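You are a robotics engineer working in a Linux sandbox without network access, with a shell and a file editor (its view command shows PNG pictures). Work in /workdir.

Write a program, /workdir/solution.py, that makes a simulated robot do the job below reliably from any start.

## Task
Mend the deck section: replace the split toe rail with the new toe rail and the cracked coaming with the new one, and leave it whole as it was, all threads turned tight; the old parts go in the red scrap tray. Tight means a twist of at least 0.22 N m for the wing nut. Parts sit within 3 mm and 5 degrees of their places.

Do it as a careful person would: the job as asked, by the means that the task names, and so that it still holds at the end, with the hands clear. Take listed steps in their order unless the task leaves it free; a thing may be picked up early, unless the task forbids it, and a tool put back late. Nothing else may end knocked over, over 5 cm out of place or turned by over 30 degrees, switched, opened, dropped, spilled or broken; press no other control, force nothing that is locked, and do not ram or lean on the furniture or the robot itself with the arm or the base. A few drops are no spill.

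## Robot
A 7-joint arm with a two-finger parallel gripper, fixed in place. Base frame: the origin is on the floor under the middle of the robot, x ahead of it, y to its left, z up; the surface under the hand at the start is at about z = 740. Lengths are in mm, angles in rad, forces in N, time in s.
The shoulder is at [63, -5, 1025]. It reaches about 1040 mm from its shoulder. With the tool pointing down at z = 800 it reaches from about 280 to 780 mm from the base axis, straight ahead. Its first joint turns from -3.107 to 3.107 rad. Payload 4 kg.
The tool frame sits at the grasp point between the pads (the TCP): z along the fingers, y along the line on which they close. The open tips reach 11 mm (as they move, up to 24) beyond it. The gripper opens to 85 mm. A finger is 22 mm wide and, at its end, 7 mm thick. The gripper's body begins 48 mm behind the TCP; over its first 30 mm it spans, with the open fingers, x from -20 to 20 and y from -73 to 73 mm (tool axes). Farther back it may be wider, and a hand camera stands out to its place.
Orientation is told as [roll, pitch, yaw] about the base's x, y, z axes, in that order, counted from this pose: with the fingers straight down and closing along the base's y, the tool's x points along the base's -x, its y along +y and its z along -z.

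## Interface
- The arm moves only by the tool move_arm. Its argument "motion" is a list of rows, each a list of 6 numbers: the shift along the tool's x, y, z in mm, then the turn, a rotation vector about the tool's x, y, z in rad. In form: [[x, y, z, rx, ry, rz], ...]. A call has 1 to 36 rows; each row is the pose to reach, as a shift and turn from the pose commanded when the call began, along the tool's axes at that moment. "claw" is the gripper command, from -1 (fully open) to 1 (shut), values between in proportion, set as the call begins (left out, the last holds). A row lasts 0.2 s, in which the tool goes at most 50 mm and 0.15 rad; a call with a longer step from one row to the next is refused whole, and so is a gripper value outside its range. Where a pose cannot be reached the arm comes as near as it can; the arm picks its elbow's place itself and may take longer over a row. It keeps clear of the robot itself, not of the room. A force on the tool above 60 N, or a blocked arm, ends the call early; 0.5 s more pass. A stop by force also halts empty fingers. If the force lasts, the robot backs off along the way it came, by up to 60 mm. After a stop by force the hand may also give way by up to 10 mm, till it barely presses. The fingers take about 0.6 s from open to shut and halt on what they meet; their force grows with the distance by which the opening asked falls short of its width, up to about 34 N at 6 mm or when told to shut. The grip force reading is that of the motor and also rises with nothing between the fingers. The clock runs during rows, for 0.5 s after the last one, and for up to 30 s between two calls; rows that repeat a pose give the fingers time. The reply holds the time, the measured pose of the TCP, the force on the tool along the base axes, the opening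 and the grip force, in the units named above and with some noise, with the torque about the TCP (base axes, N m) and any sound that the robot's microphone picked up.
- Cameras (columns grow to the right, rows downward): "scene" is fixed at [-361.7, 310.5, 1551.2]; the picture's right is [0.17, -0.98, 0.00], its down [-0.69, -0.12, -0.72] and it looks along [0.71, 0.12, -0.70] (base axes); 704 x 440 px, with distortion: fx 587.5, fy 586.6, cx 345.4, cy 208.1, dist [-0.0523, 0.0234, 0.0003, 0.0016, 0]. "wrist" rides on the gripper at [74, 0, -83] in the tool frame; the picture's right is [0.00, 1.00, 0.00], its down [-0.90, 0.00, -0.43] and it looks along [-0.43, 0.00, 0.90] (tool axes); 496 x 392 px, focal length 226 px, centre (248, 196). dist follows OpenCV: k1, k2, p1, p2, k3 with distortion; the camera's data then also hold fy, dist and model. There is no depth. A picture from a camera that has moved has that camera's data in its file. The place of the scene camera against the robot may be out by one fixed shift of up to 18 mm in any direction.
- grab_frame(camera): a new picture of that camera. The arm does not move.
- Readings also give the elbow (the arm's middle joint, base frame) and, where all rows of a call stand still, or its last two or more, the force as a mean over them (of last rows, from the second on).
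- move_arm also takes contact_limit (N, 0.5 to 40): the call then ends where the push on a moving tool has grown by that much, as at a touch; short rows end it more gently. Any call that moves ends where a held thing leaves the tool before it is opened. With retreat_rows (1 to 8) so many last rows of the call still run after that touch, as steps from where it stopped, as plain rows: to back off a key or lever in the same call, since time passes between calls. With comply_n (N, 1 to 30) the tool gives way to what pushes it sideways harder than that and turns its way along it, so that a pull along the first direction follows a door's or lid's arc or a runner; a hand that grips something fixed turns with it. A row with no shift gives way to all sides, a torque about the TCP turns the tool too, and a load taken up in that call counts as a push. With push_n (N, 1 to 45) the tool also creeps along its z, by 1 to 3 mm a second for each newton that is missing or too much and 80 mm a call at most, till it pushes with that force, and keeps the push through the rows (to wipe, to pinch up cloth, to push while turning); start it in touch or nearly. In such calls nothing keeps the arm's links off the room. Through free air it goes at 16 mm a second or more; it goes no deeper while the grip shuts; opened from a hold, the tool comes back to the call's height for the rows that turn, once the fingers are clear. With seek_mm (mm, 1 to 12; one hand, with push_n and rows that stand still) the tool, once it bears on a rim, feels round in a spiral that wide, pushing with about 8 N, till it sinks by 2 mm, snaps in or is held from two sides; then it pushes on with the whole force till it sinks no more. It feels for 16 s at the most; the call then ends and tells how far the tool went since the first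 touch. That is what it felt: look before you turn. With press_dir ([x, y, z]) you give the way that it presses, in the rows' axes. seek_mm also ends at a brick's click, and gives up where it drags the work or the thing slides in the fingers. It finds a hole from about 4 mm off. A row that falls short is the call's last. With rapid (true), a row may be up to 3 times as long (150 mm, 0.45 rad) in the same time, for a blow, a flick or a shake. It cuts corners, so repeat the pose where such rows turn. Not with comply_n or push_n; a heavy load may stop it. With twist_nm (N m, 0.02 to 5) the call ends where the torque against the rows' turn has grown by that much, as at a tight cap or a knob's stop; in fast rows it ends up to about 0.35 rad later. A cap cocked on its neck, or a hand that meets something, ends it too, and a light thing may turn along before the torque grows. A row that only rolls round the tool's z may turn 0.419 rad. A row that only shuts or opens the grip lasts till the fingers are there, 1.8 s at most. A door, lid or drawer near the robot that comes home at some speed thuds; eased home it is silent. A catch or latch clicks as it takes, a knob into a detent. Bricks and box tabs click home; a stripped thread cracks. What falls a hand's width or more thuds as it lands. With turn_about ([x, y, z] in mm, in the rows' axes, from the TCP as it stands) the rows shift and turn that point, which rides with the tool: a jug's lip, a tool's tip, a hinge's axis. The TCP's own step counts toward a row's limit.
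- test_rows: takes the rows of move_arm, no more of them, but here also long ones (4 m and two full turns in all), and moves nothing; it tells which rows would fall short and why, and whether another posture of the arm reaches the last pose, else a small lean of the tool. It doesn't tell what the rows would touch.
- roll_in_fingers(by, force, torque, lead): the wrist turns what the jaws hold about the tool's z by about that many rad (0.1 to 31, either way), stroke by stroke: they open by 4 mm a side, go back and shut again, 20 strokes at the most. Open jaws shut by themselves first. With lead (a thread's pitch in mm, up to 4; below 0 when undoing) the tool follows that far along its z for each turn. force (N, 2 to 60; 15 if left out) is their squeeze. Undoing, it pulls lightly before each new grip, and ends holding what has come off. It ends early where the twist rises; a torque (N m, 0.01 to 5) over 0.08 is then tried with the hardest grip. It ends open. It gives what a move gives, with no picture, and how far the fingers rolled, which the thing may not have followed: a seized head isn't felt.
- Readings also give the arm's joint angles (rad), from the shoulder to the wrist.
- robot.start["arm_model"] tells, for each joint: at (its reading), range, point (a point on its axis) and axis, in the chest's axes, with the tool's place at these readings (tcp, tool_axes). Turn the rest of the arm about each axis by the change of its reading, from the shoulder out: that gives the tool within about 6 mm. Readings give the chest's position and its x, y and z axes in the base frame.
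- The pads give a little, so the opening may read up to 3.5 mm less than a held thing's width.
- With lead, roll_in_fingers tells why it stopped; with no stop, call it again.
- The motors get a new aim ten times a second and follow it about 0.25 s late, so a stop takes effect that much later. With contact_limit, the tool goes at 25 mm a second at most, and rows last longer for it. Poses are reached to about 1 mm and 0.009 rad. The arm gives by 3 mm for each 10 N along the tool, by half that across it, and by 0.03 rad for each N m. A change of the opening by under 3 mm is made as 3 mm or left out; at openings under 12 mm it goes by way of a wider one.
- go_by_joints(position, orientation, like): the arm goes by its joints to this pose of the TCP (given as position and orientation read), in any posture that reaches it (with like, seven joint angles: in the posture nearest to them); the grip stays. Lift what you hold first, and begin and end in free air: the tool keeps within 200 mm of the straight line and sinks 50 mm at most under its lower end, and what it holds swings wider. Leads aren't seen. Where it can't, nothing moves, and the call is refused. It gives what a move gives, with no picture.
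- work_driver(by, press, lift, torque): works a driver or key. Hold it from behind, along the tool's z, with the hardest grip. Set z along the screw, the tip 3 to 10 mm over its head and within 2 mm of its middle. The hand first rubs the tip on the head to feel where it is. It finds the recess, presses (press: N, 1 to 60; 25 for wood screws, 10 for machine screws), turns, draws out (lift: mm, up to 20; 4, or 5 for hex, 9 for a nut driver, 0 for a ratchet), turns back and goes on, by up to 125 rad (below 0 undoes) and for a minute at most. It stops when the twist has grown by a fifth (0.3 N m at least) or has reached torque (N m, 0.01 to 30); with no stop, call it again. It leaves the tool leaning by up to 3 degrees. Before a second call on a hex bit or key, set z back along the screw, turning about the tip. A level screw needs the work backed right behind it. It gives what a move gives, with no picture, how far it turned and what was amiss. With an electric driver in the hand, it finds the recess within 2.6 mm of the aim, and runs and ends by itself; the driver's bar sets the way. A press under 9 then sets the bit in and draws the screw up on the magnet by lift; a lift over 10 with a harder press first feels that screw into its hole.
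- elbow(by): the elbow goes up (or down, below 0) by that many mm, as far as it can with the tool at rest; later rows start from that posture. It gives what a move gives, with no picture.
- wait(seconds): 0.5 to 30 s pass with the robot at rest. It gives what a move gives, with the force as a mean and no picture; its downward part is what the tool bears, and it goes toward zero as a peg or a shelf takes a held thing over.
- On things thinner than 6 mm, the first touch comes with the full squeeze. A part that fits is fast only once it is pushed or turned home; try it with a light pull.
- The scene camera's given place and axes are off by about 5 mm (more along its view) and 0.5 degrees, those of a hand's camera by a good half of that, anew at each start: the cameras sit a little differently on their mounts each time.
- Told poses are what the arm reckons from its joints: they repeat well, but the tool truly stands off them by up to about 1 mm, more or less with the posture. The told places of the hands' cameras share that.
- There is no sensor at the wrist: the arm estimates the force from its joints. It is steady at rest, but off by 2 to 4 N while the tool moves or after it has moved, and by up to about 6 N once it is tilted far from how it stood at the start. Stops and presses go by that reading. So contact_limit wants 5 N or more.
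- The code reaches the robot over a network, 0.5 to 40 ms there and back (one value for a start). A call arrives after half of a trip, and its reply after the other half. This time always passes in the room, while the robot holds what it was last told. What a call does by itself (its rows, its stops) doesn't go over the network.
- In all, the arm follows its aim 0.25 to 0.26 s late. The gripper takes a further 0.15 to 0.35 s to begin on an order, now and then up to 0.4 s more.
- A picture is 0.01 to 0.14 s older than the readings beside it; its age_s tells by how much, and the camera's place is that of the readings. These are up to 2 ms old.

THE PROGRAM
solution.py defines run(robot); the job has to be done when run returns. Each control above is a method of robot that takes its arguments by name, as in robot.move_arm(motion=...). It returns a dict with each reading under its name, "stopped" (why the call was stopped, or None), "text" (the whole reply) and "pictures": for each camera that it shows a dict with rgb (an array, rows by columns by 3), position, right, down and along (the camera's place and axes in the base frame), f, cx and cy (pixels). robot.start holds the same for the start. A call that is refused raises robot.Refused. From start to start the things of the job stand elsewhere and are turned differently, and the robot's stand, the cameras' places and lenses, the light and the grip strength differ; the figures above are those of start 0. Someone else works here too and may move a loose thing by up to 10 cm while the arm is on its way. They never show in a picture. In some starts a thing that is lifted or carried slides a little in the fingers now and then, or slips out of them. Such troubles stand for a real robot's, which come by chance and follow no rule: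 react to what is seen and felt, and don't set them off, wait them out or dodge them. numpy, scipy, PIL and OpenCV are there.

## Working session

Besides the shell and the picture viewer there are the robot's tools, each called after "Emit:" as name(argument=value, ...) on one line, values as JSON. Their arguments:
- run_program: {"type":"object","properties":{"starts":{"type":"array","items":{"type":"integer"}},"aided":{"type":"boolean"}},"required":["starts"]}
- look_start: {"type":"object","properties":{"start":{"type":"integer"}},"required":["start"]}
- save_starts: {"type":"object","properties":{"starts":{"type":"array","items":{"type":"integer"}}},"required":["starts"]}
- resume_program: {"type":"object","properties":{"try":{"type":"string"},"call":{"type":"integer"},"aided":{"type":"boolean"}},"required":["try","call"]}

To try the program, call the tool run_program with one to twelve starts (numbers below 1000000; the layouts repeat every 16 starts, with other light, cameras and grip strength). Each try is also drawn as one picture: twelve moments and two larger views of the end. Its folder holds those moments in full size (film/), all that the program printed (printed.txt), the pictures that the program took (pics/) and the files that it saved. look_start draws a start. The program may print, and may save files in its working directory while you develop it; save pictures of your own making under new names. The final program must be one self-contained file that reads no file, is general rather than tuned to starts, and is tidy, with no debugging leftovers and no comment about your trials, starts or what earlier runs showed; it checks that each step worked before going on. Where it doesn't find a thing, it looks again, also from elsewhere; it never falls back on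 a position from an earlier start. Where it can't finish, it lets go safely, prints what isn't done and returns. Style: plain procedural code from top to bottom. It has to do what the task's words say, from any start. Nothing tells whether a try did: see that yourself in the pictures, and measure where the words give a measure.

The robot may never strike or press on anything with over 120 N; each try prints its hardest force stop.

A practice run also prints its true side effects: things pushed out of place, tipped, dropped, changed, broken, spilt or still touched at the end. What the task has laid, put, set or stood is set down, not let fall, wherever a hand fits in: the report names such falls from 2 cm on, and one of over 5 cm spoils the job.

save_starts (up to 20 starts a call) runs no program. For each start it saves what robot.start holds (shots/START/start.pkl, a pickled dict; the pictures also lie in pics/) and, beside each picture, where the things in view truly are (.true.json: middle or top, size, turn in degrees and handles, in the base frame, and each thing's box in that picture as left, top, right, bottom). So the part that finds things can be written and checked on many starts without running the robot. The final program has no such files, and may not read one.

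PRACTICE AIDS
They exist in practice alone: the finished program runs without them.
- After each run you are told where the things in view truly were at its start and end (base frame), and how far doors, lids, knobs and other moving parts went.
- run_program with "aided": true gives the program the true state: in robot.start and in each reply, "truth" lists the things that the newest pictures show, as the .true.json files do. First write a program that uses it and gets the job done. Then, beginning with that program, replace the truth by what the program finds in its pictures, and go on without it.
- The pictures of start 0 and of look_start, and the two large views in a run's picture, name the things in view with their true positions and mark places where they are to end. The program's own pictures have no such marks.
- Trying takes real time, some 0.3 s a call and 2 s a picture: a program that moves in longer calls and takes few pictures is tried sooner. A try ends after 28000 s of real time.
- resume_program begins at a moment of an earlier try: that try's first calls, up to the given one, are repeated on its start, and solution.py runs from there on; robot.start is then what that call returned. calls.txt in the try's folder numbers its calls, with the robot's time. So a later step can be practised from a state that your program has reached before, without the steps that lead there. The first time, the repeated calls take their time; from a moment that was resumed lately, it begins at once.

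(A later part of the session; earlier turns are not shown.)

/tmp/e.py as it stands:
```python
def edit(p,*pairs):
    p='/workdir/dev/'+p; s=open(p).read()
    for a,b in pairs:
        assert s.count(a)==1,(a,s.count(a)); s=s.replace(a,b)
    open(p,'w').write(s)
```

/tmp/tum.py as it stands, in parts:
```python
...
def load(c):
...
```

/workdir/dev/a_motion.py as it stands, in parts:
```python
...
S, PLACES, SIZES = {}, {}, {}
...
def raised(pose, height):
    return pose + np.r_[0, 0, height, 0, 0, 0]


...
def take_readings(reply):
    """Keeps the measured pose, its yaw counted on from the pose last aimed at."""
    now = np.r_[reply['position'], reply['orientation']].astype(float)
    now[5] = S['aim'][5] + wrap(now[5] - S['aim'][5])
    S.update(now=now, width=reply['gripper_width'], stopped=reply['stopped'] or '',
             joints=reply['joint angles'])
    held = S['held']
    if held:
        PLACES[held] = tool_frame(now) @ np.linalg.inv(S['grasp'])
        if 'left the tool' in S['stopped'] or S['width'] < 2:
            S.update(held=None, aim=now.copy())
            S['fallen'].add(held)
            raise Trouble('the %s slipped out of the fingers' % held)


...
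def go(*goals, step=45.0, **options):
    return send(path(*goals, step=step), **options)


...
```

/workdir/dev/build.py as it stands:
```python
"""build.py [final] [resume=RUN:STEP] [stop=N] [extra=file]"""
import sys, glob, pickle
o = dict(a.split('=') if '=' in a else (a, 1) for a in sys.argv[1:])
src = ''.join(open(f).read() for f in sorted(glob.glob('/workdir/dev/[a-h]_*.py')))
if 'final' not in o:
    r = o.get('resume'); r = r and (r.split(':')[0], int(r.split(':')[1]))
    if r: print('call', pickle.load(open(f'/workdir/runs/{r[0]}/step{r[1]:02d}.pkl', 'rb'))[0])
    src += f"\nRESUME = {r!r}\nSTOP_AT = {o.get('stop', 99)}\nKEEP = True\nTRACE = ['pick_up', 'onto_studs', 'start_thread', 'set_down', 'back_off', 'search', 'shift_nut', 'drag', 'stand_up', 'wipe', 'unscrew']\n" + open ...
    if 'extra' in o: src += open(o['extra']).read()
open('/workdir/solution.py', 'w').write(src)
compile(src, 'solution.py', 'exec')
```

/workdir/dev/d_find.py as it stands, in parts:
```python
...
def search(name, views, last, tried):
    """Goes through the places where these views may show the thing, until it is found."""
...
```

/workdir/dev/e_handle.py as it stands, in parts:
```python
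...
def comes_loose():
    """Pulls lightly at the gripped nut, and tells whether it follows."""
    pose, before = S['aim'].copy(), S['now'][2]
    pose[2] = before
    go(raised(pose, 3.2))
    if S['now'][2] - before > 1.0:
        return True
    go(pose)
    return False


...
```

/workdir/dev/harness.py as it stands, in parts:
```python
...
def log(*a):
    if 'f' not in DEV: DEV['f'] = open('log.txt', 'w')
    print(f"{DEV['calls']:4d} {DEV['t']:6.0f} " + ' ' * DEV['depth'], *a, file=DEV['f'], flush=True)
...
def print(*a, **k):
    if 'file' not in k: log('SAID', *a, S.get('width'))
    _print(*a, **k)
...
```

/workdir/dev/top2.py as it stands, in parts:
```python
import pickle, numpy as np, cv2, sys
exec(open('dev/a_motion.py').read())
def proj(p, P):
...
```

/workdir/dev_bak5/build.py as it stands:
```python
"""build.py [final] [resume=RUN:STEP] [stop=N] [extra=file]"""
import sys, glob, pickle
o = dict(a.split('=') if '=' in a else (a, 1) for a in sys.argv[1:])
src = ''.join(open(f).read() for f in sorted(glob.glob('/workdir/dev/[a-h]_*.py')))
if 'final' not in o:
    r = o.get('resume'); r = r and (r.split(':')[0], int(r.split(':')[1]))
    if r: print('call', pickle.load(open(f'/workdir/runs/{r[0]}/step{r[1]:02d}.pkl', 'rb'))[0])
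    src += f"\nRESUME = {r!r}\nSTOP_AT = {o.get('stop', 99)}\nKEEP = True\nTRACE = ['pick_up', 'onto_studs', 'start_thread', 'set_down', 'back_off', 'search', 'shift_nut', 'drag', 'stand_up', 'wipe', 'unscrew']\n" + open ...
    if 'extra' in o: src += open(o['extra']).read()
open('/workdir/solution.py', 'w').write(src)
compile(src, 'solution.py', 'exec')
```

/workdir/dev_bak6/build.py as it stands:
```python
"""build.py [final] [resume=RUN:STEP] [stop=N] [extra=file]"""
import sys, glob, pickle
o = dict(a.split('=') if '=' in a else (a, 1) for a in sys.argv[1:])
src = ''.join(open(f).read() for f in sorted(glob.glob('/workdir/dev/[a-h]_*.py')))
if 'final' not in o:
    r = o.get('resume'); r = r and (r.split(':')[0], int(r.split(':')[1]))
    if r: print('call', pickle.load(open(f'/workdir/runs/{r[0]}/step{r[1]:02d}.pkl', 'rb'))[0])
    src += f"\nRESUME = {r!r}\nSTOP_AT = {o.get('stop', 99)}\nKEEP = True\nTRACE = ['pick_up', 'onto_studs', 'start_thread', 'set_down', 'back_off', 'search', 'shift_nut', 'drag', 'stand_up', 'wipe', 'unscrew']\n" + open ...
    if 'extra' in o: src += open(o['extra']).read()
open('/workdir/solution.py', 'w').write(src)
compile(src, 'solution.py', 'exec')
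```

```bash
cd /workdir; sed -n '/STEP 9 /,/STEP 10 /p' runs/064_start132/log.txt | cut -c1-170 | head -30; cat > /tmp/o.py <<'E'
exec(open('/workdir/dev/off.py').read())
import re
L=open('runs/064_start132/log.txt').read()
c0=int(re.search(r'(\d+) +\d+ +=== STEP 9 ',L).group(1))
A=[a for a in pickle.load(open('runs/064_start132/arm.pkl','rb')) if a[3] is not None]
for c,k,t,p,o,j,e,f,w in A:
    if c0+50<=c<=c0+76: print(c,p,np.array(o),f,w)
E
python /tmp/o.py
```

```text
 493    903  === STEP 9 take_off_nut wing nut 4
 493    903  free_spots coaming cap 1 [ -20. -152.] 
 493    903  free_spots wing nut 4 4 [-250.  -26.] 
 493    903  > unscrew wing nut 4
 496    912   lower None short -2.4 w 50.0   
 508    936   align_deck wing nut 4 [408.  549.2] [441.3 441. ] -44.97 
 634   1175  SAID Trouble: the wing nut 4 does not come off. 50.4
 634   1175  > back_off None
 636   1177  free_spots coaming cap 1 [ -20. -152.] 
 636   1177  free_spots wing nut 4 4 [-250.  -26.] 
 636   1177  > unscrew wing nut 4
 640   1185   lower None short -2.6 w 50.4   
 658   1213   align_deck wing nut 4 [408.3 549. ] [441.4 440.9] -44.98 
 800   1462  SAID Trouble: the wing nut 4 does not come off. 50.4
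 800   1462  > back_off None
 802   1464  free_spots coaming cap 1 [  -0. -152.] 
 802   1464  free_spots wing nut 4 4 [-250.  -26.] 
 802   1464  > unscrew wing nut 4
 806   1472   lower None short -1.7 w 50.4   
 809   1475  free_spots wing nut 4 30 [-250.  -26.] 
 809   1475  > set_down wing nut 4
 812   1483   lower wing nut 4 short 3.8 w 15.0 touch at [-248.5  -26.2  -12.8] yaw -180 up 1.00 err [-1.5 -0.1 -2.8] 21.1 tilt 0 
 817   1488  fit_nut wing nut 4 q 0.80 at [-249.1  -26.2  -10.5] yaw 159 up 1.00 err [-0.8 -0.5 -0.5] -0.2 tilt 0 
 817   1488  === STEP 10 take_off_strip coaming cap
543 [407.4, 550.0, 909.0] [ 0.    0.   -0.77] [2.0, -1.0, -2.5] 50.4
544 [409.2, 548.6, 908.1] [-0.01  0.    2.36] [2.6, -0.1, -3.6] 50.4
545 [408.9, 548.4, 909.0] [-0.01  0.    2.36] [2.4, -1.4, -3.6] 15.0
546 [407.2, 550.0, 910.0] [ 0.01  0.   -0.78] [-2.0, -0.6, -2.4] 15.0
547 [407.2, 550.0, 910.0] [ 0.01  0.   -0.78] [-1.6, -0.1, -3.6] 15.0
548 [407.2, 550.0, 910.0] [ 0.01  0.   -0.78] [-2.1, -1.0, -0.9] 15.0
549 [407.2, 550.0, 910.2] [ 0.01  0.   -0.77] [1.8, -1.7, -1.9] 50.0
550 [408.9, 548.9, 908.8] [-0.01  0.01  2.35] [1.5, -1.5, -1.3] 50.0
551 [408.5, 548.6, 909.0] [-0.01  0.01  2.36] [0.0, -2.9, -1.4] 15.0
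552 [407.8, 549.3, 910.4] [ 0.   -0.   -0.77] [-1.1, 0.8, -1.9] 15.0
553 [407.7, 549.3, 910.4] [ 0.   -0.   -0.77] [-1.2, 0.6, -2.4] 15.0
554 [407.9, 549.4, 909.2] [ 0.01 -0.   -0.77] [-1.2, 0.4, -0.2] 15.0
555 [409.2, 548.5, 908.0] [ 0.01 -0.   -0.78] [2.7, -2.1, -1.2] 50.4
556 [409.2, 549.1, 909.9] [-0.01  0.01  2.35] [2.2, -0.9, -2.3] 50.4
557 [409.1, 548.8, 909.5] [-0.01  0.01  2.36] [2.0, -2.4, -3.0] 15.0
558 [407.8, 549.6, 909.9] [ 0.01  0.   -0.77] [-1.2, -0.1, -2.1] 15.0
559 [407.8, 549.6, 909.9] [ 0.01  0.   -0.78] [-1.3, -0.2, -2.1] 15.0
560 [407.8, 549.6, 909.7] [ 0.01  0.   -0.78] [-1.5, -0.7, -0.4] 15.0
561 [407.9, 549.6, 909.8] [ 0.01  0.   -0.77] [1.8, -2.4, -1.6] 50.4
562 [409.2, 548.4, 909.9] [-0.01  0.01  2.36] [2.8, -3.3, -3.3] 50.4
563 [409.2, 548.4, 909.8] [-0.01  0.01  2.36] [2.4, -3.4, -3.8] 15.0
564 [407.7, 549.9, 910.0] [ 0.    0.   -0.77] [-0.5, 1.4, -2.3] 15.0
565 [407.7, 549.9, 910.0] [ 0.    0.   -0.77] [-0.6, 1.2, -2.4] 15.0
566 [407.7, 549.9, 909.7] [ 0.    0.   -0.77] [-1.0, 0.5, 0.8] 15.0
567 [407.7, 549.9, 909.7] [ 0.    0.01 -0.77] [2.6, -0.9, -2.2] 50.4
568 [408.6, 548.6, 909.2] [-0.01  0.01  2.36] [2.2, -1.1, -1.3] 50.4
569 [409.3, 548.4, 909.5] [-0.01  0.    2.37] [3.0, -1.1, -0.7] 15.0
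```

```bash
cd /workdir; cat > /tmp/o.py <<'E'
import pickle,glob,numpy as np
rows=[]
for f in sorted(glob.glob('runs/06[34]_*/arm.pkl')+glob.glob('runs/058_*/arm.pkl')):
    A=[a for a in pickle.load(open(f,'rb')) if a[3] is not None]
    for a,b,c,d in zip(A,A[1:],A[2:],A[3:]):
        turn=abs((b[4][2]-a[4][2]+np.pi)%(2*np.pi)-np.pi)
        if turn>2.9 and 12<a[8]<19 and 12<b[8]<19 and 12<c[8]<19 and np.linalg.norm(np.subtract(a[3],b[3]))<5 and np.linalg.norm(np.subtract(c[3],b[3]))<6 and abs(c[4][2]-b[4][2])<.1:
            rows.append((f[5:17],b[0],c[3][2]-b[3][2],c[7][2]-b[7][2],d[3][2]-c[3][2]>8, (b[2]-a[2])))
R=np.array([r[2:] for r in rows],float)
print(len(R))
import collections
H=collections.Counter((round(z*2)/2, int(round(f/2)*2)) for z,f,*_ in R)
fs=sorted({k[1] for k in H})
print('dz\\df',*[f'{f:4d}' for f in fs])
for z in sorted({k[0] for k in H}): print(f'{z:5.1f}',*[f'{H[z,f]:4d}' for f in fs])
E
python /tmp/o.py
```

```text
599
dz\df  -16  -14  -12  -10   -8   -6   -4   -2    0    2
  0.0    3    4   20   27   57  180  109   10   32    0
  0.5    0    0    0    2    6    0    0    0    5    0
  1.0    0    0    0    0    2    0    1    1    0    0
  1.5    0    0    0    0    0    0    0    3    0    0
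  2.0    0    0    0    0    0    0    0   10   14    0
  2.5    0    0    0    0    0    0    0   17   26    0
  3.0    0    0    0    0    0    0    3   19   25    0
  3.5    0    0    0    0    0    0    1   11    8    1
  4.0    0    0    0    0    0    0    0    1    1    0
```

```bash
cd /workdir; cat > /tmp/p4.py <<'E'
exec(open('/tmp/e.py').read())
edit('e_handle.py',
('''    """Pulls lightly at the gripped nut, and tells whether it follows."""
    pose, before = S['aim'].copy(), S['now'][2]
    pose[2] = before
    go(raised(pose, 3.2))
    if S['now'][2] - before > 1.0:
        return True
    go(pose)
''', '''    """Pulls lightly at the gripped nut until it either follows or pulls back, and tells whether it follows."""
    pose, load = raised(S['aim'], S['now'][2] - S['aim'][2]), S['load']
    for pull in (3.2, 6.0):
        go(raised(pose, pull))
        if S['now'][2] - pose[2] > 0.31 * pull:
            return True
        if S['load'] > load + 4.5:
            break
    go(pose)
'''))
edit('a_motion.py',
('''             joints=reply['joint angles'])
''', '''             joints=reply['joint angles'], load=-reply['force'][2])
'''))
E
python /tmp/p4.py; python dev/build.py resume=064_start132:9 stop=10
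```

```text
call 493
```

Emit:
resume_program(try="064_start132", call=493, aided=true)

```text
start 132: the program ran to its end; ended at 1051 s after 73 calls; force stops 0; side effects: none; picture: runs/065_start132/film.png
truly, at the start (base frame, mm): new toe rail middle [181.0, 524.0, 759.0], turned -52.0 degrees; sheet track middle [401.0, 401.0, 825.0], turned -45.0 degrees; new coaming middle [302.0, 805.0, 782.0], turned 89.0 degrees; coaming cap middle [479.0, 479.0, 872.0], turned -45.0 degrees; wing nut middle [330.0, 472.0, 840.0], turned -45.0 degrees; wing nut middle [472.0, 330.0, 840.0], turned -45.0 degrees; wing nut middle [408.0, 549.0, 888.0], turned -45.0 degrees; wing nut middle [549.0, 408.0, 888.0], turned -45.0 degrees; split toe rail middle [401.0, 401.0, 801.0], turned -45.0 degrees; cracked coaming middle [479.0, 479.0, 824.0], turned -45.0 degrees; red scrap tray top [689.0, 244.0, 744.0], turned -45.0 degrees
truly, at the end (base frame, mm): new toe rail middle [401.0, 401.0, 801.0], turned -45.0 degrees; sheet track middle [401.0, 401.0, 825.0], turned -45.0 degrees; new coaming middle [303.0, 806.0, 782.0], turned 90.0 degrees; coaming cap middle [479.0, 479.0, 872.0], turned -45.0 degrees; wing nut middle [330.0, 472.0, 840.0], turned 79.0 degrees; wing nut middle [472.0, 330.0, 840.0], turned -105.0 degrees; wing nut middle [248.0, 599.0, 751.0], turned 113.0 degrees; split toe rail middle [664.0, 270.0, 763.0], turned -135.0 degrees; cracked coaming middle [479.0, 479.0, 824.0], turned -45.0 degrees
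```

```bash
cd /workdir; cut -c1-170 runs/065_start132/log.txt; cat > /tmp/o2.py <<'E'
import pickle,numpy as np
A=[a for a in pickle.load(open('runs/065_start132/arm.pkl','rb')) if a[3] is not None]
for c,k,t,p,o,j,e,f,w in A[38:66]: print(c,p[2],round(o[2],2),f[2],w,end=' | ')
E
python /tmp/o2.py
```

```text
 493      0  === STEP 9 take_off_nut wing nut 4
 493      0  free_spots coaming cap 1 [ -20. -152.] 
 493      0  free_spots wing nut 4 4 [-250.  -26.] 
 493      0  > unscrew wing nut 4
 496    911   lower None short -3.2 w 50.0   
 508    935   align_deck wing nut 4 [408.  549.3] [441.3 441.1] -44.99 
 557   1032  free_spots wing nut 4 30 [-250.  -26.] 
 557   1032  > set_down wing nut 4
 561   1044   lower wing nut 4 short 2.4 w 15.0 touch at [-248.6  -25.   -13.3] yaw -0 up 1.00 err [-0.2 -0.1 -3.3] 21.9 tilt 1 
 566   1051  fit_nut wing nut 4 q 0.79 at [-248.   -24.9  -10.5] yaw -22 up 1.00 err [ 0.3  0.2 -0.5] 0.1 tilt 0 
532 907.3 -0.78 -1.3 15.0 | 533 907.5 -0.77 -0.9 50.4 | 534 907.6 2.36 -1.2 50.4 | 535 906.8 2.36 -1.9 15.0 | 536 907.7 -0.77 -2.1 15.0 | 537 907.8 -0.77 -1.7 50.4 | 538 907.9 2.35 -1.1 50.4 | 539 907.8 2.36 -2.1 15.0 | 540 908.6 -0.78 -2.0 15.0 | 541 908.6 -0.78 -2.0 15.0 | 542 908.6 -0.78 -5.7 15.0 | 543 908.6 -0.78 -0.1 15.0 | 544 908.8 -0.77 -2.1 50.4 | 545 908.1 2.36 -0.1 50.4 | 546 908.2 2.36 0.1 15.0 | 547 909.0 -0.78 -1.3 15.0 | 548 909.1 -0.78 -1.4 15.0 | 549 909.2 -0.78 -5.8 15.0 | 550 909.1 -0.78 0.8 15.0 | 551 909.3 -0.77 -1.8 50.4 | 552 909.4 2.36 -1.7 50.4 | 553 909.0 2.36 -1.6 15.0 | 554 909.5 -0.77 -2.8 15.0 | 555 909.7 -0.77 -2.7 15.0 | 556 911.5 -0.77 -4.3 15.0 | 557 932.6 -0.78 -0.2 15.0 | 558 932.8 -0.78 -0.7 15.0 | 559 785.1 -0.78 -2.9 15.0 | 
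```

```bash
cd /workdir; cat > /tmp/p5.py <<'E'
exec(open('/tmp/e.py').read())
edit('e_handle.py',
('''    for pull in (3.2, 6.0):
        go(raised(pose, pull))
        if S['now'][2] - pose[2] > 0.31 * pull:
''', '''    for pull, enough in ((3.2, 1.0), (6.5, 1.6)):
        go(raised(pose, pull))
        if S['now'][2] - pose[2] > enough:
'''))
E
python /tmp/p5.py; python dev/build.py; sed -n '/^def comes_loose/,/^def align_deck/p' dev/e_handle.py; rm -rf runs/064_*/pics
```

```text
def comes_loose():
    """Pulls lightly at the gripped nut until it either follows or pulls back, and tells whether it follows."""
    pose, load = raised(S['aim'], S['now'][2] - S['aim'][2]), S['load']
    for pull, enough in ((3.2, 1.0), (6.5, 1.6)):
        go(raised(pose, pull))
        if S['now'][2] - pose[2] > enough:
            return True
        if S['load'] > load + 4.5:
            break
    go(pose)
    return False


def align_deck(nut, touches):
```

Emit:
run_program(starts=[142,143,144,145,146,147,148,149,150,151,152,153], aided=true)

```text
start 142: the program ran to its end; ended at 4431 s after 2673 calls; force stops 0; side effects: none; picture: runs/066_start142/film.png
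truly, at the start (base frame, mm): new toe rail middle [368.0, 573.0, 759.0], turned 55.0 degrees; sheet track middle [472.0, 260.0, 825.0], turned -45.0 degrees; new coaming middle [248.0, 620.0, 782.0], turned 41.0 degrees; coaming cap middle [549.0, 337.0, 872.0], turned -45.0 degrees; wing nut middle [401.0, 330.0, 840.0], turned -45.0 degrees; wing nut middle [542.0, 189.0, 840.0], turned -45.0 degrees; wing nut middle [479.0, 408.0, 888.0], turned -45.0 degrees; wing nut middle [620.0, 267.0, 888.0], turned -45.0 degrees; split toe rail middle [472.0, 260.0, 801.0], turned -45.0 degrees; cracked coaming middle [549.0, 337.0, 824.0], turned -45.0 degrees; red scrap tray top [760.0, 103.0, 744.0], turned -45.0 degrees
truly, at the end (base frame, mm): new toe rail middle [472.0, 260.0, 801.0], turned 135.0 degrees; sheet track middle [471.0, 260.0, 825.0], turned -45.0 degrees; new coaming middle [549.0, 338.0, 824.0], turned -45.0 degrees; coaming cap middle [549.0, 338.0, 872.0], turned -45.0 degrees; wing nut middle [401.0, 330.0, 840.0], turned 83.0 degrees; wing nut middle [542.0, 189.0, 840.0], turned -95.0 degrees; wing nut middle [322.0, 462.0, 751.0], turned 112.0 degrees; wing nut middle [620.0, 267.0, 895.0], turned -44.0 degrees; split toe rail middle [735.0, 128.0, 763.0], turned 45.0 degrees; cracked coaming middle [785.0, 78.0, 786.0], turned 45.0 degrees; red scrap tray top [760.0, 103.0, 744.0], turned -45.0 degrees
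Trouble: the wing nut 3 slipped out of the fingers.
Trouble: the wing nut 3 was not found.
Trouble: the wing nut 3 was not found.
Trouble: the wing nut 3 was not found.
Trouble: the wing nut 3 was not found.
Trouble: the wing nut 3 was not found.
Not done: screw the wing nut 3 on tight.
Not done: screw the wing nut 4 on tight.
Not done: see that the split toe rail is in the tray.
Not done: see that the cracked coaming is in the tray.

start 143: the program ran to its end; ended at 1498 s after 833 calls; force stops 0; side effects: none; picture: runs/066_start143/film.png
truly, at the start (base frame, mm): new toe rail middle [636.0, 208.0, 759.0], turned 2.0 degrees; sheet track middle [567.0, 0.0, 825.0], turned -90.0 degrees; new coaming middle [633.0, 377.0, 782.0], turned -18.0 degrees; coaming cap middle [677.0, 0.0, 872.0], turned -90.0 degrees; wing nut middle [567.0, 100.0, 840.0], turned -90.0 degrees; wing nut middle [567.0, -100.0, 840.0], turned -90.0 degrees; wing nut middle [677.0, 100.0, 888.0], turned -90.0 degrees; wing nut middle [677.0, -100.0, 888.0], turned -90.0 degrees; split toe rail middle [567.0, 0.0, 801.0], turned -90.0 degrees; cracked coaming middle [677.0, 0.0, 824.0], turned -90.0 degrees; red scrap tray top [660.0, -315.0, 744.0], turned -90.0 degrees
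truly, at the end (base frame, mm): new toe rail middle [567.0, 1.0, 801.0], turned -90.0 degrees; sheet track middle [567.0, 1.0, 825.0], turned -90.0 degrees; new coaming middle [677.0, 1.0, 824.0], turned -90.0 degrees; coaming cap middle [677.0, 0.0, 872.0], turned -90.0 degrees; wing nut middle [567.0, 100.0, 840.0], turned 37.0 degrees; wing nut middle [567.0, -100.0, 840.0], turned 36.0 degrees; wing nut middle [677.0, 100.0, 888.0], turned 44.0 degrees; wing nut middle [677.0, -100.0, 888.0], turned 40.0 degrees; split toe rail middle [660.0, -279.0, 763.0], turned -180.0 degrees; cracked coaming middle [661.0, -351.0, 786.0], turned -180.0 degrees; red scrap tray top [660.0, -315.0, 744.0], turned -90.0 degrees
The deck section is mended.

start 144: the program ran to its end; ended at 1485 s after 824 calls; force stops 0; side effects: none; picture: runs/066_start144/film.png
truly, at the start (base frame, mm): new toe rail middle [205.0, 627.0, 759.0], turned 49.0 degrees; sheet track middle [295.0, 366.0, 825.0], turned -45.0 degrees; new coaming middle [156.0, 725.0, 782.0], turned 32.0 degrees; coaming cap middle [373.0, 443.0, 872.0], turned -45.0 degrees; wing nut middle [224.0, 436.0, 840.0], turned -45.0 degrees; wing nut middle [366.0, 295.0, 840.0], turned -45.0 degrees; wing nut middle [302.0, 514.0, 888.0], turned -45.0 degrees; wing nut middle [443.0, 373.0, 888.0], turned -45.0 degrees; split toe rail middle [295.0, 366.0, 801.0], turned -45.0 degrees; cracked coaming middle [373.0, 443.0, 824.0], turned -45.0 degrees; red scrap tray top [583.0, 209.0, 744.0], turned -45.0 degrees
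truly, at the end (base frame, mm): new toe rail middle [295.0, 366.0, 801.0], turned 135.0 degrees; sheet track middle [296.0, 365.0, 825.0], turned -45.0 degrees; new coaming middle [372.0, 444.0, 824.0], turned -45.0 degrees; coaming cap middle [373.0, 443.0, 872.0], turned -45.0 degrees; wing nut middle [224.0, 436.0, 840.0], turned 82.0 degrees; wing nut middle [366.0, 295.0, 840.0], turned 84.0 degrees; wing nut middle [302.0, 514.0, 888.0], turned 84.0 degrees; wing nut middle [443.0, 373.0, 888.0], turned -97.0 degrees; split toe rail middle [558.0, 234.0, 763.0], turned -135.0 degrees; cracked coaming middle [609.0, 184.0, 786.0], turned -135.0 degrees; red scrap tray top [583.0, 209.0, 744.0], turned -45.0 degrees; red scrap tray middle [583.0, 209.0, 757.0], turned -45.0 degrees
The deck section is mended.

start 145: the program ran to its end; ended at 1674 s after 954 calls; force stops 0; side effects: none; picture: runs/066_start145/film.png
truly, at the start (base frame, mm): new toe rail middle [271.0, 483.0, 759.0], turned 47.0 degrees; sheet track middle [401.0, 260.0, 825.0], turned -45.0 degrees; new coaming middle [276.0, 670.0, 782.0], turned 67.0 degrees; coaming cap middle [479.0, 337.0, 872.0], turned -45.0 degrees; wing nut middle [330.0, 330.0, 840.0], turned -45.0 degrees; wing nut middle [472.0, 189.0, 840.0], turned -45.0 degrees; wing nut middle [408.0, 408.0, 888.0], turned -45.0 degrees; wing nut middle [549.0, 267.0, 888.0], turned -45.0 degrees; split toe rail middle [401.0, 260.0, 801.0], turned -45.0 degrees; cracked coaming middle [479.0, 337.0, 824.0], turned -45.0 degrees; red scrap tray top [689.0, 103.0, 744.0], turned -45.0 degrees
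truly, at the end (base frame, mm): new toe rail middle [401.0, 260.0, 801.0], turned -45.0 degrees; sheet track middle [401.0, 260.0, 825.0], turned -45.0 degrees; new coaming middle [480.0, 337.0, 824.0], turned 135.0 degrees; coaming cap middle [479.0, 338.0, 872.0], turned -45.0 degrees; wing nut middle [330.0, 330.0, 840.0], turned -90.0 degrees; wing nut middle [472.0, 189.0, 840.0], turned -93.0 degrees; wing nut middle [408.0, 408.0, 888.0], turned 81.0 degrees; wing nut middle [549.0, 267.0, 888.0], turned 83.0 degrees; split toe rail middle [664.0, 129.0, 763.0], turned 45.0 degrees; cracked coaming middle [715.0, 78.0, 786.0], turned -135.0 degrees; red scrap tray top [689.0, 103.0, 744.0], turned -45.0 degrees; red scrap tray middle [689.0, 103.0, 757.0], turned -45.0 degrees
Trouble: the new toe rail is not where it seemed to be.
Trouble: the wing nut 3 slipped out of the fingers.
Trouble: the wing nut 3 slipped out of the fingers.
Trouble: the wing nut 3 slipped out of the fingers.
Trouble: the wing nut 3 slipped out of the fingers.
Trouble: the wing nut 3 slipped out of the fingers.
The deck section is mended.

start 146: the program ran to its end; ended at 1514 s after 832 calls; force stops 0; side effects: none; picture: runs/066_start146/film.png
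truly, at the start (base frame, mm): new toe rail middle [270.0, 567.0, 759.0], turned -160.0 degrees; sheet track middle [401.0, 330.0, 825.0], turned -45.0 degrees; new coaming middle [159.0, 674.0, 782.0], turned 36.0 degrees; coaming cap middle [479.0, 408.0, 872.0], turned -45.0 degrees; wing nut middle [330.0, 401.0, 840.0], turned -45.0 degrees; wing nut middle [472.0, 260.0, 840.0], turned -45.0 degrees; wing nut middle [408.0, 479.0, 888.0], turned -45.0 degrees; wing nut middle [549.0, 337.0, 888.0], turned -45.0 degrees; split toe rail middle [401.0, 330.0, 801.0], turned -45.0 degrees; cracked coaming middle [479.0, 408.0, 824.0], turned -45.0 degrees; red scrap tray top [689.0, 173.0, 744.0], turned -45.0 degrees
truly, at the end (base frame, mm): new toe rail middle [401.0, 331.0, 801.0], turned 135.0 degrees; sheet track middle [401.0, 330.0, 825.0], turned -45.0 degrees; new coaming middle [478.0, 408.0, 824.0], turned -45.0 degrees; coaming cap middle [479.0, 408.0, 872.0], turned -45.0 degrees; wing nut middle [330.0, 401.0, 840.0], turned 73.0 degrees; wing nut middle [472.0, 260.0, 840.0], turned -101.0 degrees; wing nut middle [408.0, 479.0, 888.0], turned 75.0 degrees; wing nut middle [549.0, 337.0, 888.0], turned 89.0 degrees; split toe rail middle [664.0, 200.0, 763.0], turned -135.0 degrees; cracked coaming middle [714.0, 148.0, 786.0], turned -135.0 degrees; red scrap tray top [689.0, 173.0, 744.0], turned -45.0 degrees; red scrap tray middle [689.0, 173.0, 757.0], turned -45.0 degrees
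Trouble: the wing nut 1 slipped out of the fingers.
The deck section is mended.

start 147: the program ran to its end; ended at 1553 s after 864 calls; force stops 0; side effects: none; picture: runs/066_start147/film.png
truly, at the start (base frame, mm): new toe rail middle [260.0, 457.0, 759.0], turned 37.0 degrees; sheet track middle [401.0, 260.0, 825.0], turned -45.0 degrees; new coaming middle [136.0, 624.0, 782.0], turned 57.0 degrees; coaming cap middle [479.0, 337.0, 872.0], turned -45.0 degrees; wing nut middle [330.0, 330.0, 840.0], turned -45.0 degrees; wing nut middle [472.0, 189.0, 840.0], turned -45.0 degrees; wing nut middle [408.0, 408.0, 888.0], turned -45.0 degrees; wing nut middle [549.0, 267.0, 888.0], turned -45.0 degrees; split toe rail middle [401.0, 260.0, 801.0], turned -45.0 degrees; cracked coaming middle [479.0, 337.0, 824.0], turned -45.0 degrees; red scrap tray top [689.0, 103.0, 744.0], turned -45.0 degrees
truly, at the end (base frame, mm): new toe rail middle [401.0, 260.0, 801.0], turned -45.0 degrees; sheet track middle [402.0, 259.0, 825.0], turned -45.0 degrees; new coaming middle [479.0, 338.0, 824.0], turned 135.0 degrees; coaming cap middle [478.0, 338.0, 872.0], turned -45.0 degrees; wing nut middle [330.0, 330.0, 840.0], turned 84.0 degrees; wing nut middle [472.0, 189.0, 840.0], turned -98.0 degrees; wing nut middle [408.0, 408.0, 888.0], turned 76.0 degrees; wing nut middle [549.0, 267.0, 888.0], turned 89.0 degrees; split toe rail middle [664.0, 128.0, 763.0], turned 45.0 degrees; cracked coaming middle [714.0, 77.0, 786.0], turned -135.0 degrees; red scrap tray top [689.0, 103.0, 744.0], turned -45.0 degrees; red scrap tray middle [689.0, 103.0, 757.0], turned -45.0 degrees
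Trouble: the sheet track is not where it seemed to be.
Trouble: the wing nut 4 slipped out of the fingers.
Trouble: the wing nut 3 slipped out of the fingers.
The deck section is mended.

start 148: the program ran to its end; ended at 1536 s after 824 calls; force stops 0; side effects: none; picture: runs/066_start148/film.png
truly, at the start (base frame, mm): new toe rail middle [181.0, 524.0, 759.0], turned -52.0 degrees; sheet track middle [401.0, 401.0, 825.0], turned -45.0 degrees; new coaming middle [302.0, 805.0, 782.0], turned 89.0 degrees; coaming cap middle [479.0, 479.0, 872.0], turned -45.0 degrees; wing nut middle [330.0, 472.0, 840.0], turned -45.0 degrees; wing nut middle [472.0, 330.0, 840.0], turned -45.0 degrees; wing nut middle [408.0, 549.0, 888.0], turned -45.0 degrees; wing nut middle [549.0, 408.0, 888.0], turned -45.0 degrees; split toe rail middle [401.0, 401.0, 801.0], turned -45.0 degrees; cracked coaming middle [479.0, 479.0, 824.0], turned -45.0 degrees; red scrap tray top [689.0, 244.0, 744.0], turned -45.0 degrees
truly, at the end (base frame, mm): new toe rail middle [402.0, 401.0, 801.0], turned -45.0 degrees; sheet track middle [401.0, 401.0, 825.0], turned -45.0 degrees; new coaming middle [479.0, 478.0, 824.0], turned 135.0 degrees; coaming cap middle [479.0, 478.0, 872.0], turned -45.0 degrees; wing nut middle [330.0, 472.0, 840.0], turned 82.0 degrees; wing nut middle [472.0, 330.0, 840.0], turned -102.0 degrees; wing nut middle [408.0, 549.0, 888.0], turned 79.0 degrees; wing nut middle [549.0, 408.0, 888.0], turned -95.0 degrees; split toe rail middle [664.0, 269.0, 763.0], turned -135.0 degrees; cracked coaming middle [717.0, 220.0, 786.0], turned -135.0 degrees; red scrap tray top [689.0, 244.0, 744.0], turned -45.0 degrees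; red scrap tray middle [689.0, 244.0, 757.0], turned -45.0 degrees
The deck section is mended.

start 149: the program ran to its end; ended at 1513 s after 837 calls; force stops 0; side effects: none; picture: runs/066_start149/film.png
truly, at the start (base frame, mm): new toe rail middle [254.0, 566.0, 759.0], turned 43.0 degrees; sheet track middle [401.0, 330.0, 825.0], turned -45.0 degrees; new coaming middle [195.0, 698.0, 782.0], turned 78.0 degrees; coaming cap middle [479.0, 408.0, 872.0], turned -45.0 degrees; wing nut middle [330.0, 401.0, 840.0], turned -45.0 degrees; wing nut middle [472.0, 260.0, 840.0], turned -45.0 degrees; wing nut middle [408.0, 479.0, 888.0], turned -45.0 degrees; wing nut middle [549.0, 337.0, 888.0], turned -45.0 degrees; split toe rail middle [401.0, 330.0, 801.0], turned -45.0 degrees; cracked coaming middle [479.0, 408.0, 824.0], turned -45.0 degrees; red scrap tray top [689.0, 173.0, 744.0], turned -45.0 degrees
truly, at the end (base frame, mm): new toe rail middle [400.0, 331.0, 801.0], turned -45.0 degrees; sheet track middle [400.0, 331.0, 825.0], turned -45.0 degrees; new coaming middle [480.0, 408.0, 824.0], turned 135.0 degrees; coaming cap middle [478.0, 409.0, 872.0], turned -45.0 degrees; wing nut middle [330.0, 401.0, 840.0], turned -99.0 degrees; wing nut middle [472.0, 260.0, 840.0], turned -98.0 degrees; wing nut middle [408.0, 479.0, 888.0], turned 85.0 degrees; wing nut middle [549.0, 337.0, 888.0], turned 92.0 degrees; split toe rail middle [664.0, 199.0, 763.0], turned -135.0 degrees; cracked coaming middle [715.0, 148.0, 786.0], turned -135.0 degrees; red scrap tray top [689.0, 173.0, 744.0], turned -45.0 degrees; red scrap tray middle [689.0, 173.0, 757.0], turned -45.0 degrees
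Trouble: the wing nut 1 slipped out of the fingers.
The deck section is mended.

start 150: the program ran to its end; ended at 1532 s after 828 calls; force stops 0; side effects: none; picture: runs/066_start150/film.png
truly, at the start (base frame, mm): new toe rail middle [247.0, 580.0, 759.0], turned 31.0 degrees; sheet track middle [401.0, 330.0, 825.0], turned -45.0 degrees; new coaming middle [274.0, 756.0, 782.0], turned 50.0 degrees; coaming cap middle [479.0, 408.0, 872.0], turned -45.0 degrees; wing nut middle [330.0, 401.0, 840.0], turned -45.0 degrees; wing nut middle [472.0, 260.0, 840.0], turned -45.0 degrees; wing nut middle [408.0, 479.0, 888.0], turned -45.0 degrees; wing nut middle [549.0, 337.0, 888.0], turned -45.0 degrees; split toe rail middle [401.0, 330.0, 801.0], turned -45.0 degrees; cracked coaming middle [479.0, 408.0, 824.0], turned -45.0 degrees; red scrap tray top [689.0, 173.0, 744.0], turned -45.0 degrees
truly, at the end (base frame, mm): new toe rail middle [401.0, 331.0, 801.0], turned -45.0 degrees; sheet track middle [402.0, 330.0, 825.0], turned -45.0 degrees; new coaming middle [480.0, 408.0, 824.0], turned 135.0 degrees; coaming cap middle [479.0, 408.0, 872.0], turned -45.0 degrees; wing nut middle [330.0, 401.0, 840.0], turned 76.0 degrees; wing nut middle [472.0, 260.0, 840.0], turned 75.0 degrees; wing nut middle [408.0, 479.0, 888.0], turned 80.0 degrees; wing nut middle [549.0, 337.0, 888.0], turned 86.0 degrees; split toe rail middle [665.0, 199.0, 763.0], turned -135.0 degrees; cracked coaming middle [715.0, 148.0, 786.0], turned -135.0 degrees; red scrap tray top [689.0, 173.0, 744.0], turned -45.0 degrees; red scrap tray middle [689.0, 173.0, 757.0], turned -45.0 degrees
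The deck section is mended.

start 151: the program ran to its end; ended at 1508 s after 823 calls; force stops 0; side effects: none; picture: runs/066_start151/film.png
truly, at the start (base frame, mm): new toe rail middle [358.0, 515.0, 759.0], turned 23.0 degrees; sheet track middle [472.0, 260.0, 825.0], turned -45.0 degrees; new coaming middle [208.0, 603.0, 782.0], turned -156.0 degrees; coaming cap middle [549.0, 337.0, 872.0], turned -45.0 degrees; wing nut middle [401.0, 330.0, 840.0], turned -45.0 degrees; wing nut middle [542.0, 189.0, 840.0], turned -45.0 degrees; wing nut middle [479.0, 408.0, 888.0], turned -45.0 degrees; wing nut middle [620.0, 267.0, 888.0], turned -45.0 degrees; split toe rail middle [472.0, 260.0, 801.0], turned -45.0 degrees; cracked coaming middle [549.0, 337.0, 824.0], turned -45.0 degrees; red scrap tray top [760.0, 103.0, 744.0], turned -45.0 degrees
truly, at the end (base frame, mm): new toe rail middle [471.0, 260.0, 801.0], turned -45.0 degrees; sheet track middle [471.0, 260.0, 825.0], turned -45.0 degrees; new coaming middle [550.0, 338.0, 824.0], turned 135.0 degrees; coaming cap middle [550.0, 337.0, 872.0], turned -45.0 degrees; wing nut middle [401.0, 330.0, 840.0], turned 87.0 degrees; wing nut middle [542.0, 189.0, 840.0], turned -96.0 degrees; wing nut middle [479.0, 408.0, 888.0], turned 80.0 degrees; wing nut middle [620.0, 267.0, 888.0], turned 89.0 degrees; split toe rail middle [735.0, 127.0, 763.0], turned 45.0 degrees; cracked coaming middle [786.0, 78.0, 786.0], turned 45.0 degrees; red scrap tray top [760.0, 103.0, 744.0], turned -45.0 degrees
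The deck section is mended.

start 152: the program ran to its end; ended at 1735 s after 959 calls; force stops 0; side effects: none; picture: runs/066_start152/film.png
truly, at the start (base frame, mm): new toe rail middle [325.0, 671.0, 759.0], turned 38.0 degrees; sheet track middle [366.0, 366.0, 825.0], turned -45.0 degrees; new coaming middle [218.0, 755.0, 782.0], turned 23.0 degrees; coaming cap middle [443.0, 443.0, 872.0], turned -45.0 degrees; wing nut middle [295.0, 436.0, 840.0], turned -45.0 degrees; wing nut middle [436.0, 295.0, 840.0], turned -45.0 degrees; wing nut middle [373.0, 514.0, 888.0], turned -45.0 degrees; wing nut middle [514.0, 373.0, 888.0], turned -45.0 degrees; split toe rail middle [366.0, 366.0, 801.0], turned -45.0 degrees; cracked coaming middle [443.0, 443.0, 824.0], turned -45.0 degrees; red scrap tray top [654.0, 209.0, 744.0], turned -45.0 degrees; red scrap tray middle [654.0, 209.0, 757.0], turned -45.0 degrees
truly, at the end (base frame, mm): new toe rail middle [365.0, 366.0, 801.0], turned -45.0 degrees; sheet track middle [366.0, 366.0, 825.0], turned -45.0 degrees; new coaming middle [443.0, 444.0, 824.0], turned -45.0 degrees; coaming cap middle [444.0, 444.0, 872.0], turned -45.0 degrees; wing nut middle [295.0, 436.0, 840.0], turned -106.0 degrees; wing nut middle [436.0, 295.0, 840.0], turned 82.0 degrees; wing nut middle [373.0, 514.0, 888.0], turned 74.0 degrees; wing nut middle [514.0, 373.0, 888.0], turned 86.0 degrees; split toe rail middle [630.0, 233.0, 763.0], turned -135.0 degrees; cracked coaming middle [680.0, 184.0, 786.0], turned -134.0 degrees; red scrap tray top [654.0, 209.0, 744.0], turned -45.0 degrees; red scrap tray middle [654.0, 209.0, 757.0], turned -45.0 degrees
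Trouble: the wing nut 1 slipped out of the fingers.
Trouble: the wing nut 1 does not come to lie where it can be gripped.
Trouble: the wing nut 2 slipped out of the fingers.
Trouble: the cracked coaming slipped out of the fingers.
The deck section is mended.

start 153: the program ran to its end; ended at 1576 s after 848 calls; force stops 0; side effects: none; picture: runs/066_start153/film.png
truly, at the start (base frame, mm): new toe rail middle [406.0, 532.0, 759.0], turned 44.0 degrees; sheet track middle [507.0, 295.0, 825.0], turned -45.0 degrees; new coaming middle [350.0, 617.0, 782.0], turned -135.0 degrees; coaming cap middle [585.0, 373.0, 872.0], turned -45.0 degrees; wing nut middle [436.0, 366.0, 840.0], turned -45.0 degrees; wing nut middle [578.0, 224.0, 840.0], turned -45.0 degrees; wing nut middle [514.0, 443.0, 888.0], turned -45.0 degrees; wing nut middle [655.0, 302.0, 888.0], turned -45.0 degrees; split toe rail middle [507.0, 295.0, 801.0], turned -45.0 degrees; cracked coaming middle [585.0, 373.0, 824.0], turned -45.0 degrees; red scrap tray top [795.0, 138.0, 744.0], turned -45.0 degrees
truly, at the end (base frame, mm): new toe rail middle [507.0, 296.0, 801.0], turned -45.0 degrees; sheet track middle [507.0, 295.0, 825.0], turned -45.0 degrees; new coaming middle [584.0, 373.0, 824.0], turned 135.0 degrees; coaming cap middle [584.0, 373.0, 872.0], turned -45.0 degrees; wing nut middle [436.0, 366.0, 840.0], turned -102.0 degrees; wing nut middle [578.0, 224.0, 840.0], turned -96.0 degrees; wing nut middle [514.0, 443.0, 888.0], turned -100.0 degrees; wing nut middle [655.0, 302.0, 888.0], turned 90.0 degrees; split toe rail middle [771.0, 161.0, 763.0], turned 46.0 degrees; cracked coaming middle [822.0, 113.0, 786.0], turned 45.0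 degrees; red scrap tray top [796.0, 138.0, 744.0], turned -45.0 degrees
Trouble: the wing nut 1 slipped out of the fingers.
Trouble: the new coaming slipped out of the fingers.
The deck section is mended.
```

```bash
cd /workdir; sed -n '/STEP 14 /,$p' runs/066_start142/log.txt | cut -c1-150 | head -24; echo; sed -n '/STEP 14 /,/STEP 15 /p' runs/066_start145/log.txt | grep -v "free_spots\|None $\|back_off\|> pick_up\|SAID" | cut -c1-150 | head -44
```

```text
 670   1191  === STEP 14 fit_nut_on wing nut 3
 673   1195  fit_nut wing nut 3 q 0.78 at [-200.2  142.4  -10.5] yaw -23 up 1.00 err [-0.3  0.5 -0.5] -0.1 tilt 0 
 673   1195  plan_grasp wing nut 3 shift [ 0.  0. 16.] lean 0.00 open 41.0 twist 1.0 1.9 endlean 0.00 
 673   1195  > pick_up wing nut 3
 677   1203   fit_nut wing nut 3 q 0.83 at [-200.1  141.5  -10.5] yaw -23 up 1.00 err [ 0.1 -0.2 -0.5] -0.2 tilt 0 
 681   1208  > start_thread wing nut 3
 685   1217   lower wing nut 3 short 4.8 w 15.5 touch at [100.7  53.  135.3] yaw -0 up 1.00 err [ 0.4 -0.1  0.3] -1.1 tilt 0 
 689   1223   ! move_arm stopped in row 3: the held thing left the tool; the commanded pose is  [619.6, 267.6, 946.2] w 0.0 []
 689   1223  SAID Trouble: the wing nut 3 slipped out of the fingers. 0.0
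 689   1223  > back_off None
 695   1229  fit_nut wing nut 3 q 0.00 at [ 98.7  56.3 135.5] yaw 167 up 1.00 err [ 2.3 -2.8  1.5] -14.2 tilt 0 
 698   1234  fit_nut wing nut 3 q 0.00 at [ 97.3  53.3 135.5] yaw 165 up 1.00 err [3.  0.6 1.5] -16.2 tilt 0 
 707   1249  > search wing nut 3
 711   1254   fit_nut wing nut 3 q 0.01 at [ 47.9 394.  -10.5] yaw -99 up 1.00 err [-328.8 -104.3 -144.5] 80.2 tilt 0 
 714   1259   fit_nut wing nut 3 q 0.00 at [ 33.9 397.  -10.5] yaw -98 up 1.00 err [-331.8 -112.3 -144.5] 81.3 tilt 0 
 717   1264   fit_nut wing nut 3 q 0.33 at [ 51.5 353.7 -10.5] yaw -99 up -0.35 err [-237.1  132.5 -199.7] 80.4 tilt 0 
 720   1269   fit_nut wing nut 3 q 0.24 at [ 48.7 337.9 -14. ] yaw -112 up -0.14 err [-245.7  167.8 -131.2] 67.4 tilt 0 
 723   1272   fit_nut wing nut 3 q 0.00 at [146.1 394.7 -10.5] yaw -105 up 1.00 err [-341.8  -44.1 -144.5] 74.1 tilt 0 
 726   1277   fit_nut wing nut 3 q 0.04 at [159.5 395.1 -10.5] yaw -106 up 1.00 err [-345.1  -38.  -144.5] 73.0 tilt 0 
 726   1277   fit_nut wing nut 3 q 0.35 at [146.  363.  -10.5] yaw 178 up 1.00 err [ -34.7 -311.4 -144.5] -3.0 tilt 0 
 729   1281   fit_nut wing nut 3 q 0.31 at [142.  109.1  11.5] yaw 179 up 1.00 err [ -40.3  -57.  -122.5] -2.3 tilt 0 
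 729   1281   fit_nut wing nut 3 q 0.31 at [142.2 109.1  11.5] yaw 180 up 1.00 err [ -41.5  -56.3 -122.5] -1.4 tilt 0 
 732   1286   fit_nut wing nut 3 q 0.32 at [140.7 108.2  11.5] yaw 179 up 1.00 err [ -39.3  -56.  -122.5] -2.1 tilt 0 
 736   1292   fit_nut wing nut 3 q 0.21 at [-53.8 337.6 -10.5] yaw -45 up 1.00 err [-310.5   91.4 -144.5] -46.1 tilt 0 

 672   1180  === STEP 14 fit_nut_on wing nut 3
 675   1183  fit_nut wing nut 3 q 0.74 at [100.4 208.3 -10.5] yaw -22 up 1.00 err [-0.4  1.  -0.5] 0.6 tilt 0 
 675   1183  plan_grasp wing nut 3 shift [ 0.  0. 16.] lean 0.00 open 41.0 twist -1.7 -1.3 endlean 0.00 
 679   1186   fit_nut wing nut 3 q 0.81 at [ 99.5 208.3 -10.5] yaw -22 up 1.00 err [-1.2  0.6 -0.5] 0.9 tilt 0 
 683   1192   ! move_arm stopped in row 2: the held thing left the tool; the commanded pose is  [658.8, 376.4, 786.0] w 0.0 []
 688   1196  fit_nut wing nut 3 q 0.76 at [100.1 206.5 -10.5] yaw -20 up 1.00 err [-0.5  0.5 -0.5] -0.3 tilt 0 
 688   1196  plan_grasp wing nut 3 shift [ 0.  0. 16.] lean 0.00 open 41.0 twist -1.7 -1.3 endlean 0.00 
 692   1200   fit_nut wing nut 3 q 0.80 at [ 99.  206.3 -10.5] yaw -20 up 1.00 err [-1.4 -0.  -0.5] 0.3 tilt 0 
 696   1205  > start_thread wing nut 3
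 697   1207   ! move_arm stopped in row 5: the held thing left the tool; the commanded pose is  [644.1, 362.1, 810.1] w 0.0 []
 702   1212  fit_nut wing nut 3 q 0.78 at [ 99.  197.3 -10.5] yaw -10 up 1.00 err [-0.7  0.6 -0.5] -0.8 tilt 0 
 702   1212  plan_grasp wing nut 3 shift [ 0.  0. 16.] lean 0.00 open 41.0 twist -1.5 -1.3 endlean 0.00 
 706   1216   fit_nut wing nut 3 q 0.81 at [ 98.1 197.3 -10.5] yaw -9 up 1.00 err [-1.6  0.4 -0.5] -0.4 tilt 0 
 710   1221  > start_thread wing nut 3
 711   1224   ! move_arm stopped in row 14: the held thing left the tool; the commanded pose is [600.6, 319.0, 867.5] w 0.0 ['heard: thud']
 722   1240  > search wing nut 3
 727   1250   fit_nut wing nut 3 q 0.80 at [ 99.5 135.5 -10.5] yaw 74 up 1.00 err [-0.3  0.  -0.5] 0.6 tilt 0 
 727   1250  plan_grasp wing nut 3 shift [ 0.  0. 16.] lean 0.00 open 26.0 twist -0.0 -1.3 endlean 0.00 
 732   1259   fit_nut wing nut 3 q 0.83 at [ 98.8 135.1 -10.5] yaw 73 up 1.00 err [-0.9  0.5 -0.5] -0.4 tilt 0 
 736   1264  > start_thread wing nut 3
 737   1265   ! move_arm stopped in row 4: the held thing left the tool; the commanded pose is  [597.8, 316.5, 833.1] w 0.0 []
 742   1272  fit_nut wing nut 3 q 0.79 at [ 99.2 134.7 -10.5] yaw 76 up 1.00 err [-0.3 -0.4 -0.5] 0.3 tilt 0 
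 742   1272  plan_grasp wing nut 3 shift [ 0.  0. 16.] lean 0.00 open 26.0 twist 0.0 -1.3 endlean 0.00 
 747   1280   fit_nut wing nut 3 q 0.82 at [ 98.6 134.3 -10.5] yaw 75 up 1.00 err [-0.9  0.1 -0.5] -0.6 tilt 0 
 751   1285  > start_thread wing nut 3
 752   1287   ! move_arm stopped in row 9: the held thing left the tool; the commanded pose is  [581.9, 300.4, 919.5] w 0.0 []
 763   1304  > search wing nut 3
 767   1310   fit_nut wing nut 3 q 0.83 at [-18.6 283.2 -14. ] yaw 77 up -0.14 err [ 0.9  0.9 -0.6] -2.0 tilt 117 
 767   1310  > shift_nut wing nut 3
 767   1310   plan_grasp wing nut 3 shift [-3.6 19.6 -2.7] lean 0.15 open 44.0 twist -0.2 -0.2 endlean 0.15 [3.7s]
 771   1322    fit_nut wing nut 3 q 0.85 at [-18.8 282.3 -14. ] yaw 79 up -0.14 err [-0.   0.9 -0.6] -0.3 tilt 117 
 783   1336  fit_nut wing nut 3 q 0.87 at [-17.3 230.8 -14. ] yaw 75 up -0.14 err [1.7 0.  0. ] -2.3 tilt 98 
 783   1336  > shift_nut wing nut 3
 783   1336   plan_grasp wing nut 3 shift [ 0.  17.   4.6] lean 0.00 open 65 twist -1.8 -2.1 endlean 1.16 
 787   1345    fit_nut wing nut 3 q 0.87 at [-17.6 229.9 -14. ] yaw 82 up -0.14 err [0.7 0.  0.1] 5.1 tilt 98 
 801   1364  fit_nut wing nut 3 q 0.80 at [-26.1 232.4 -10.5] yaw 116 up 1.00 err [ 1.2  0.1 -0.5] -0.5 tilt 0 
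 801   1364  plan_grasp wing nut 3 shift [ 0.  0. 16.] lean 0.00 open 41.0 twist 0.5 1.9 endlean 0.00 
 805   1371   fit_nut wing nut 3 q 0.83 at [-26.3 230.9 -10.5] yaw 116 up 1.00 err [-0.1  0.9 -0.5] -0.7 tilt 0 
 809   1376  > start_thread wing nut 3
 813   1384   lower wing nut 3 short 4.6 w 16.0 touch at [101.2  53.1 135.1] yaw 180 up 1.00 err [-1.7 -0.7  0.1] -1.0 tilt 0 
 864   1502  ! move_arm stopped in row 13: the torque grew by the amount asked; the commanded  [549.9, 266.8, 905.6] w 15.0 []
 865   1502  ! move_arm stopped in row 2: the torque grew by the amount asked; the commanded p [549.9, 266.9, 905.7] w 15.0 []
 868   1506  tighten wing nut 3 at [100.   53.  127.5] yaw -68 up 1.00 err [-0.4  0.7  0.5] -15.9 tilt 0 
 868   1506  === STEP 15 fit_nut_on wing nut 4
```

```bash
cd /workdir; cat > /tmp/o2.py <<'E'
import pickle,numpy as np,glob,collections
A=[a for a in pickle.load(open('runs/066_start142/arm.pkl','rb')) if a[3] is not None]
for c,k,t,p,o,j,e,f,w in A:
    if 684<=c<=690: print(c,p[2],round(o[2],2),f[2],w)
H=collections.Counter()
for f in sorted(glob.glob('runs/066_*/arm.pkl')):
    A=[a for a in pickle.load(open(f,'rb')) if a[3] is not None]
    for a,b,c,d,e in zip(A,A[1:],A[2:],A[3:],A[4:]):
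        turn=abs((b[4][2]-a[4][2]+np.pi)%(2*np.pi)-np.pi)
        if turn>2.9 and all(12<x[8]<19 for x in (a,b,c,d)) and np.linalg.norm(np.subtract(a[3],b[3]))<5 and np.linalg.norm(np.subtract(c[3],b[3]))<6 and abs(c[4][2]-b[4][2])<.1:
            dz,df=c[3][2]-b[3][2],b[7][2]-c[7][2]
            if dz<=1 and df<=4.5: H[round((d[3][2]-b[3][2])*2)/2,int(round((b[7][2]-d[7][2])/2)*2)]+=1
fs=sorted({k[1] for k in H})
print('dz\\df',*[f'{f:4d}' for f in fs])
for z in sorted({k[0] for k in H}): print(f'{z:5.1f}',*[f'{H[z,f]:4d}' for f in fs])
E
python /tmp/o2.py
```

```text
684 923.2 -0.79 0.4 16.0
685 912.6 -0.79 2.2 15.5
686 912.1 2.36 0.2 15.5
687 912.2 2.36 -4.3 15.5
688 914.6 2.36 -7.6 14.8
689 946.2 2.35 1.0 0.0
690 946.6 2.35 1.2 49.6
dz\df    4    6    8   10   12   14
  0.0    0    1    5    0    1    0
  0.5    0    0    4    0    0    1
  1.0    0    0    1    0    0    0
  2.0    1    0    0    1    0    0
  2.5    0    1    3    0    0    0
  3.0    0    1    0    1    0    0
  3.5    0    0    0    1    0    0
  4.5    0    1    0    0    0    0
```

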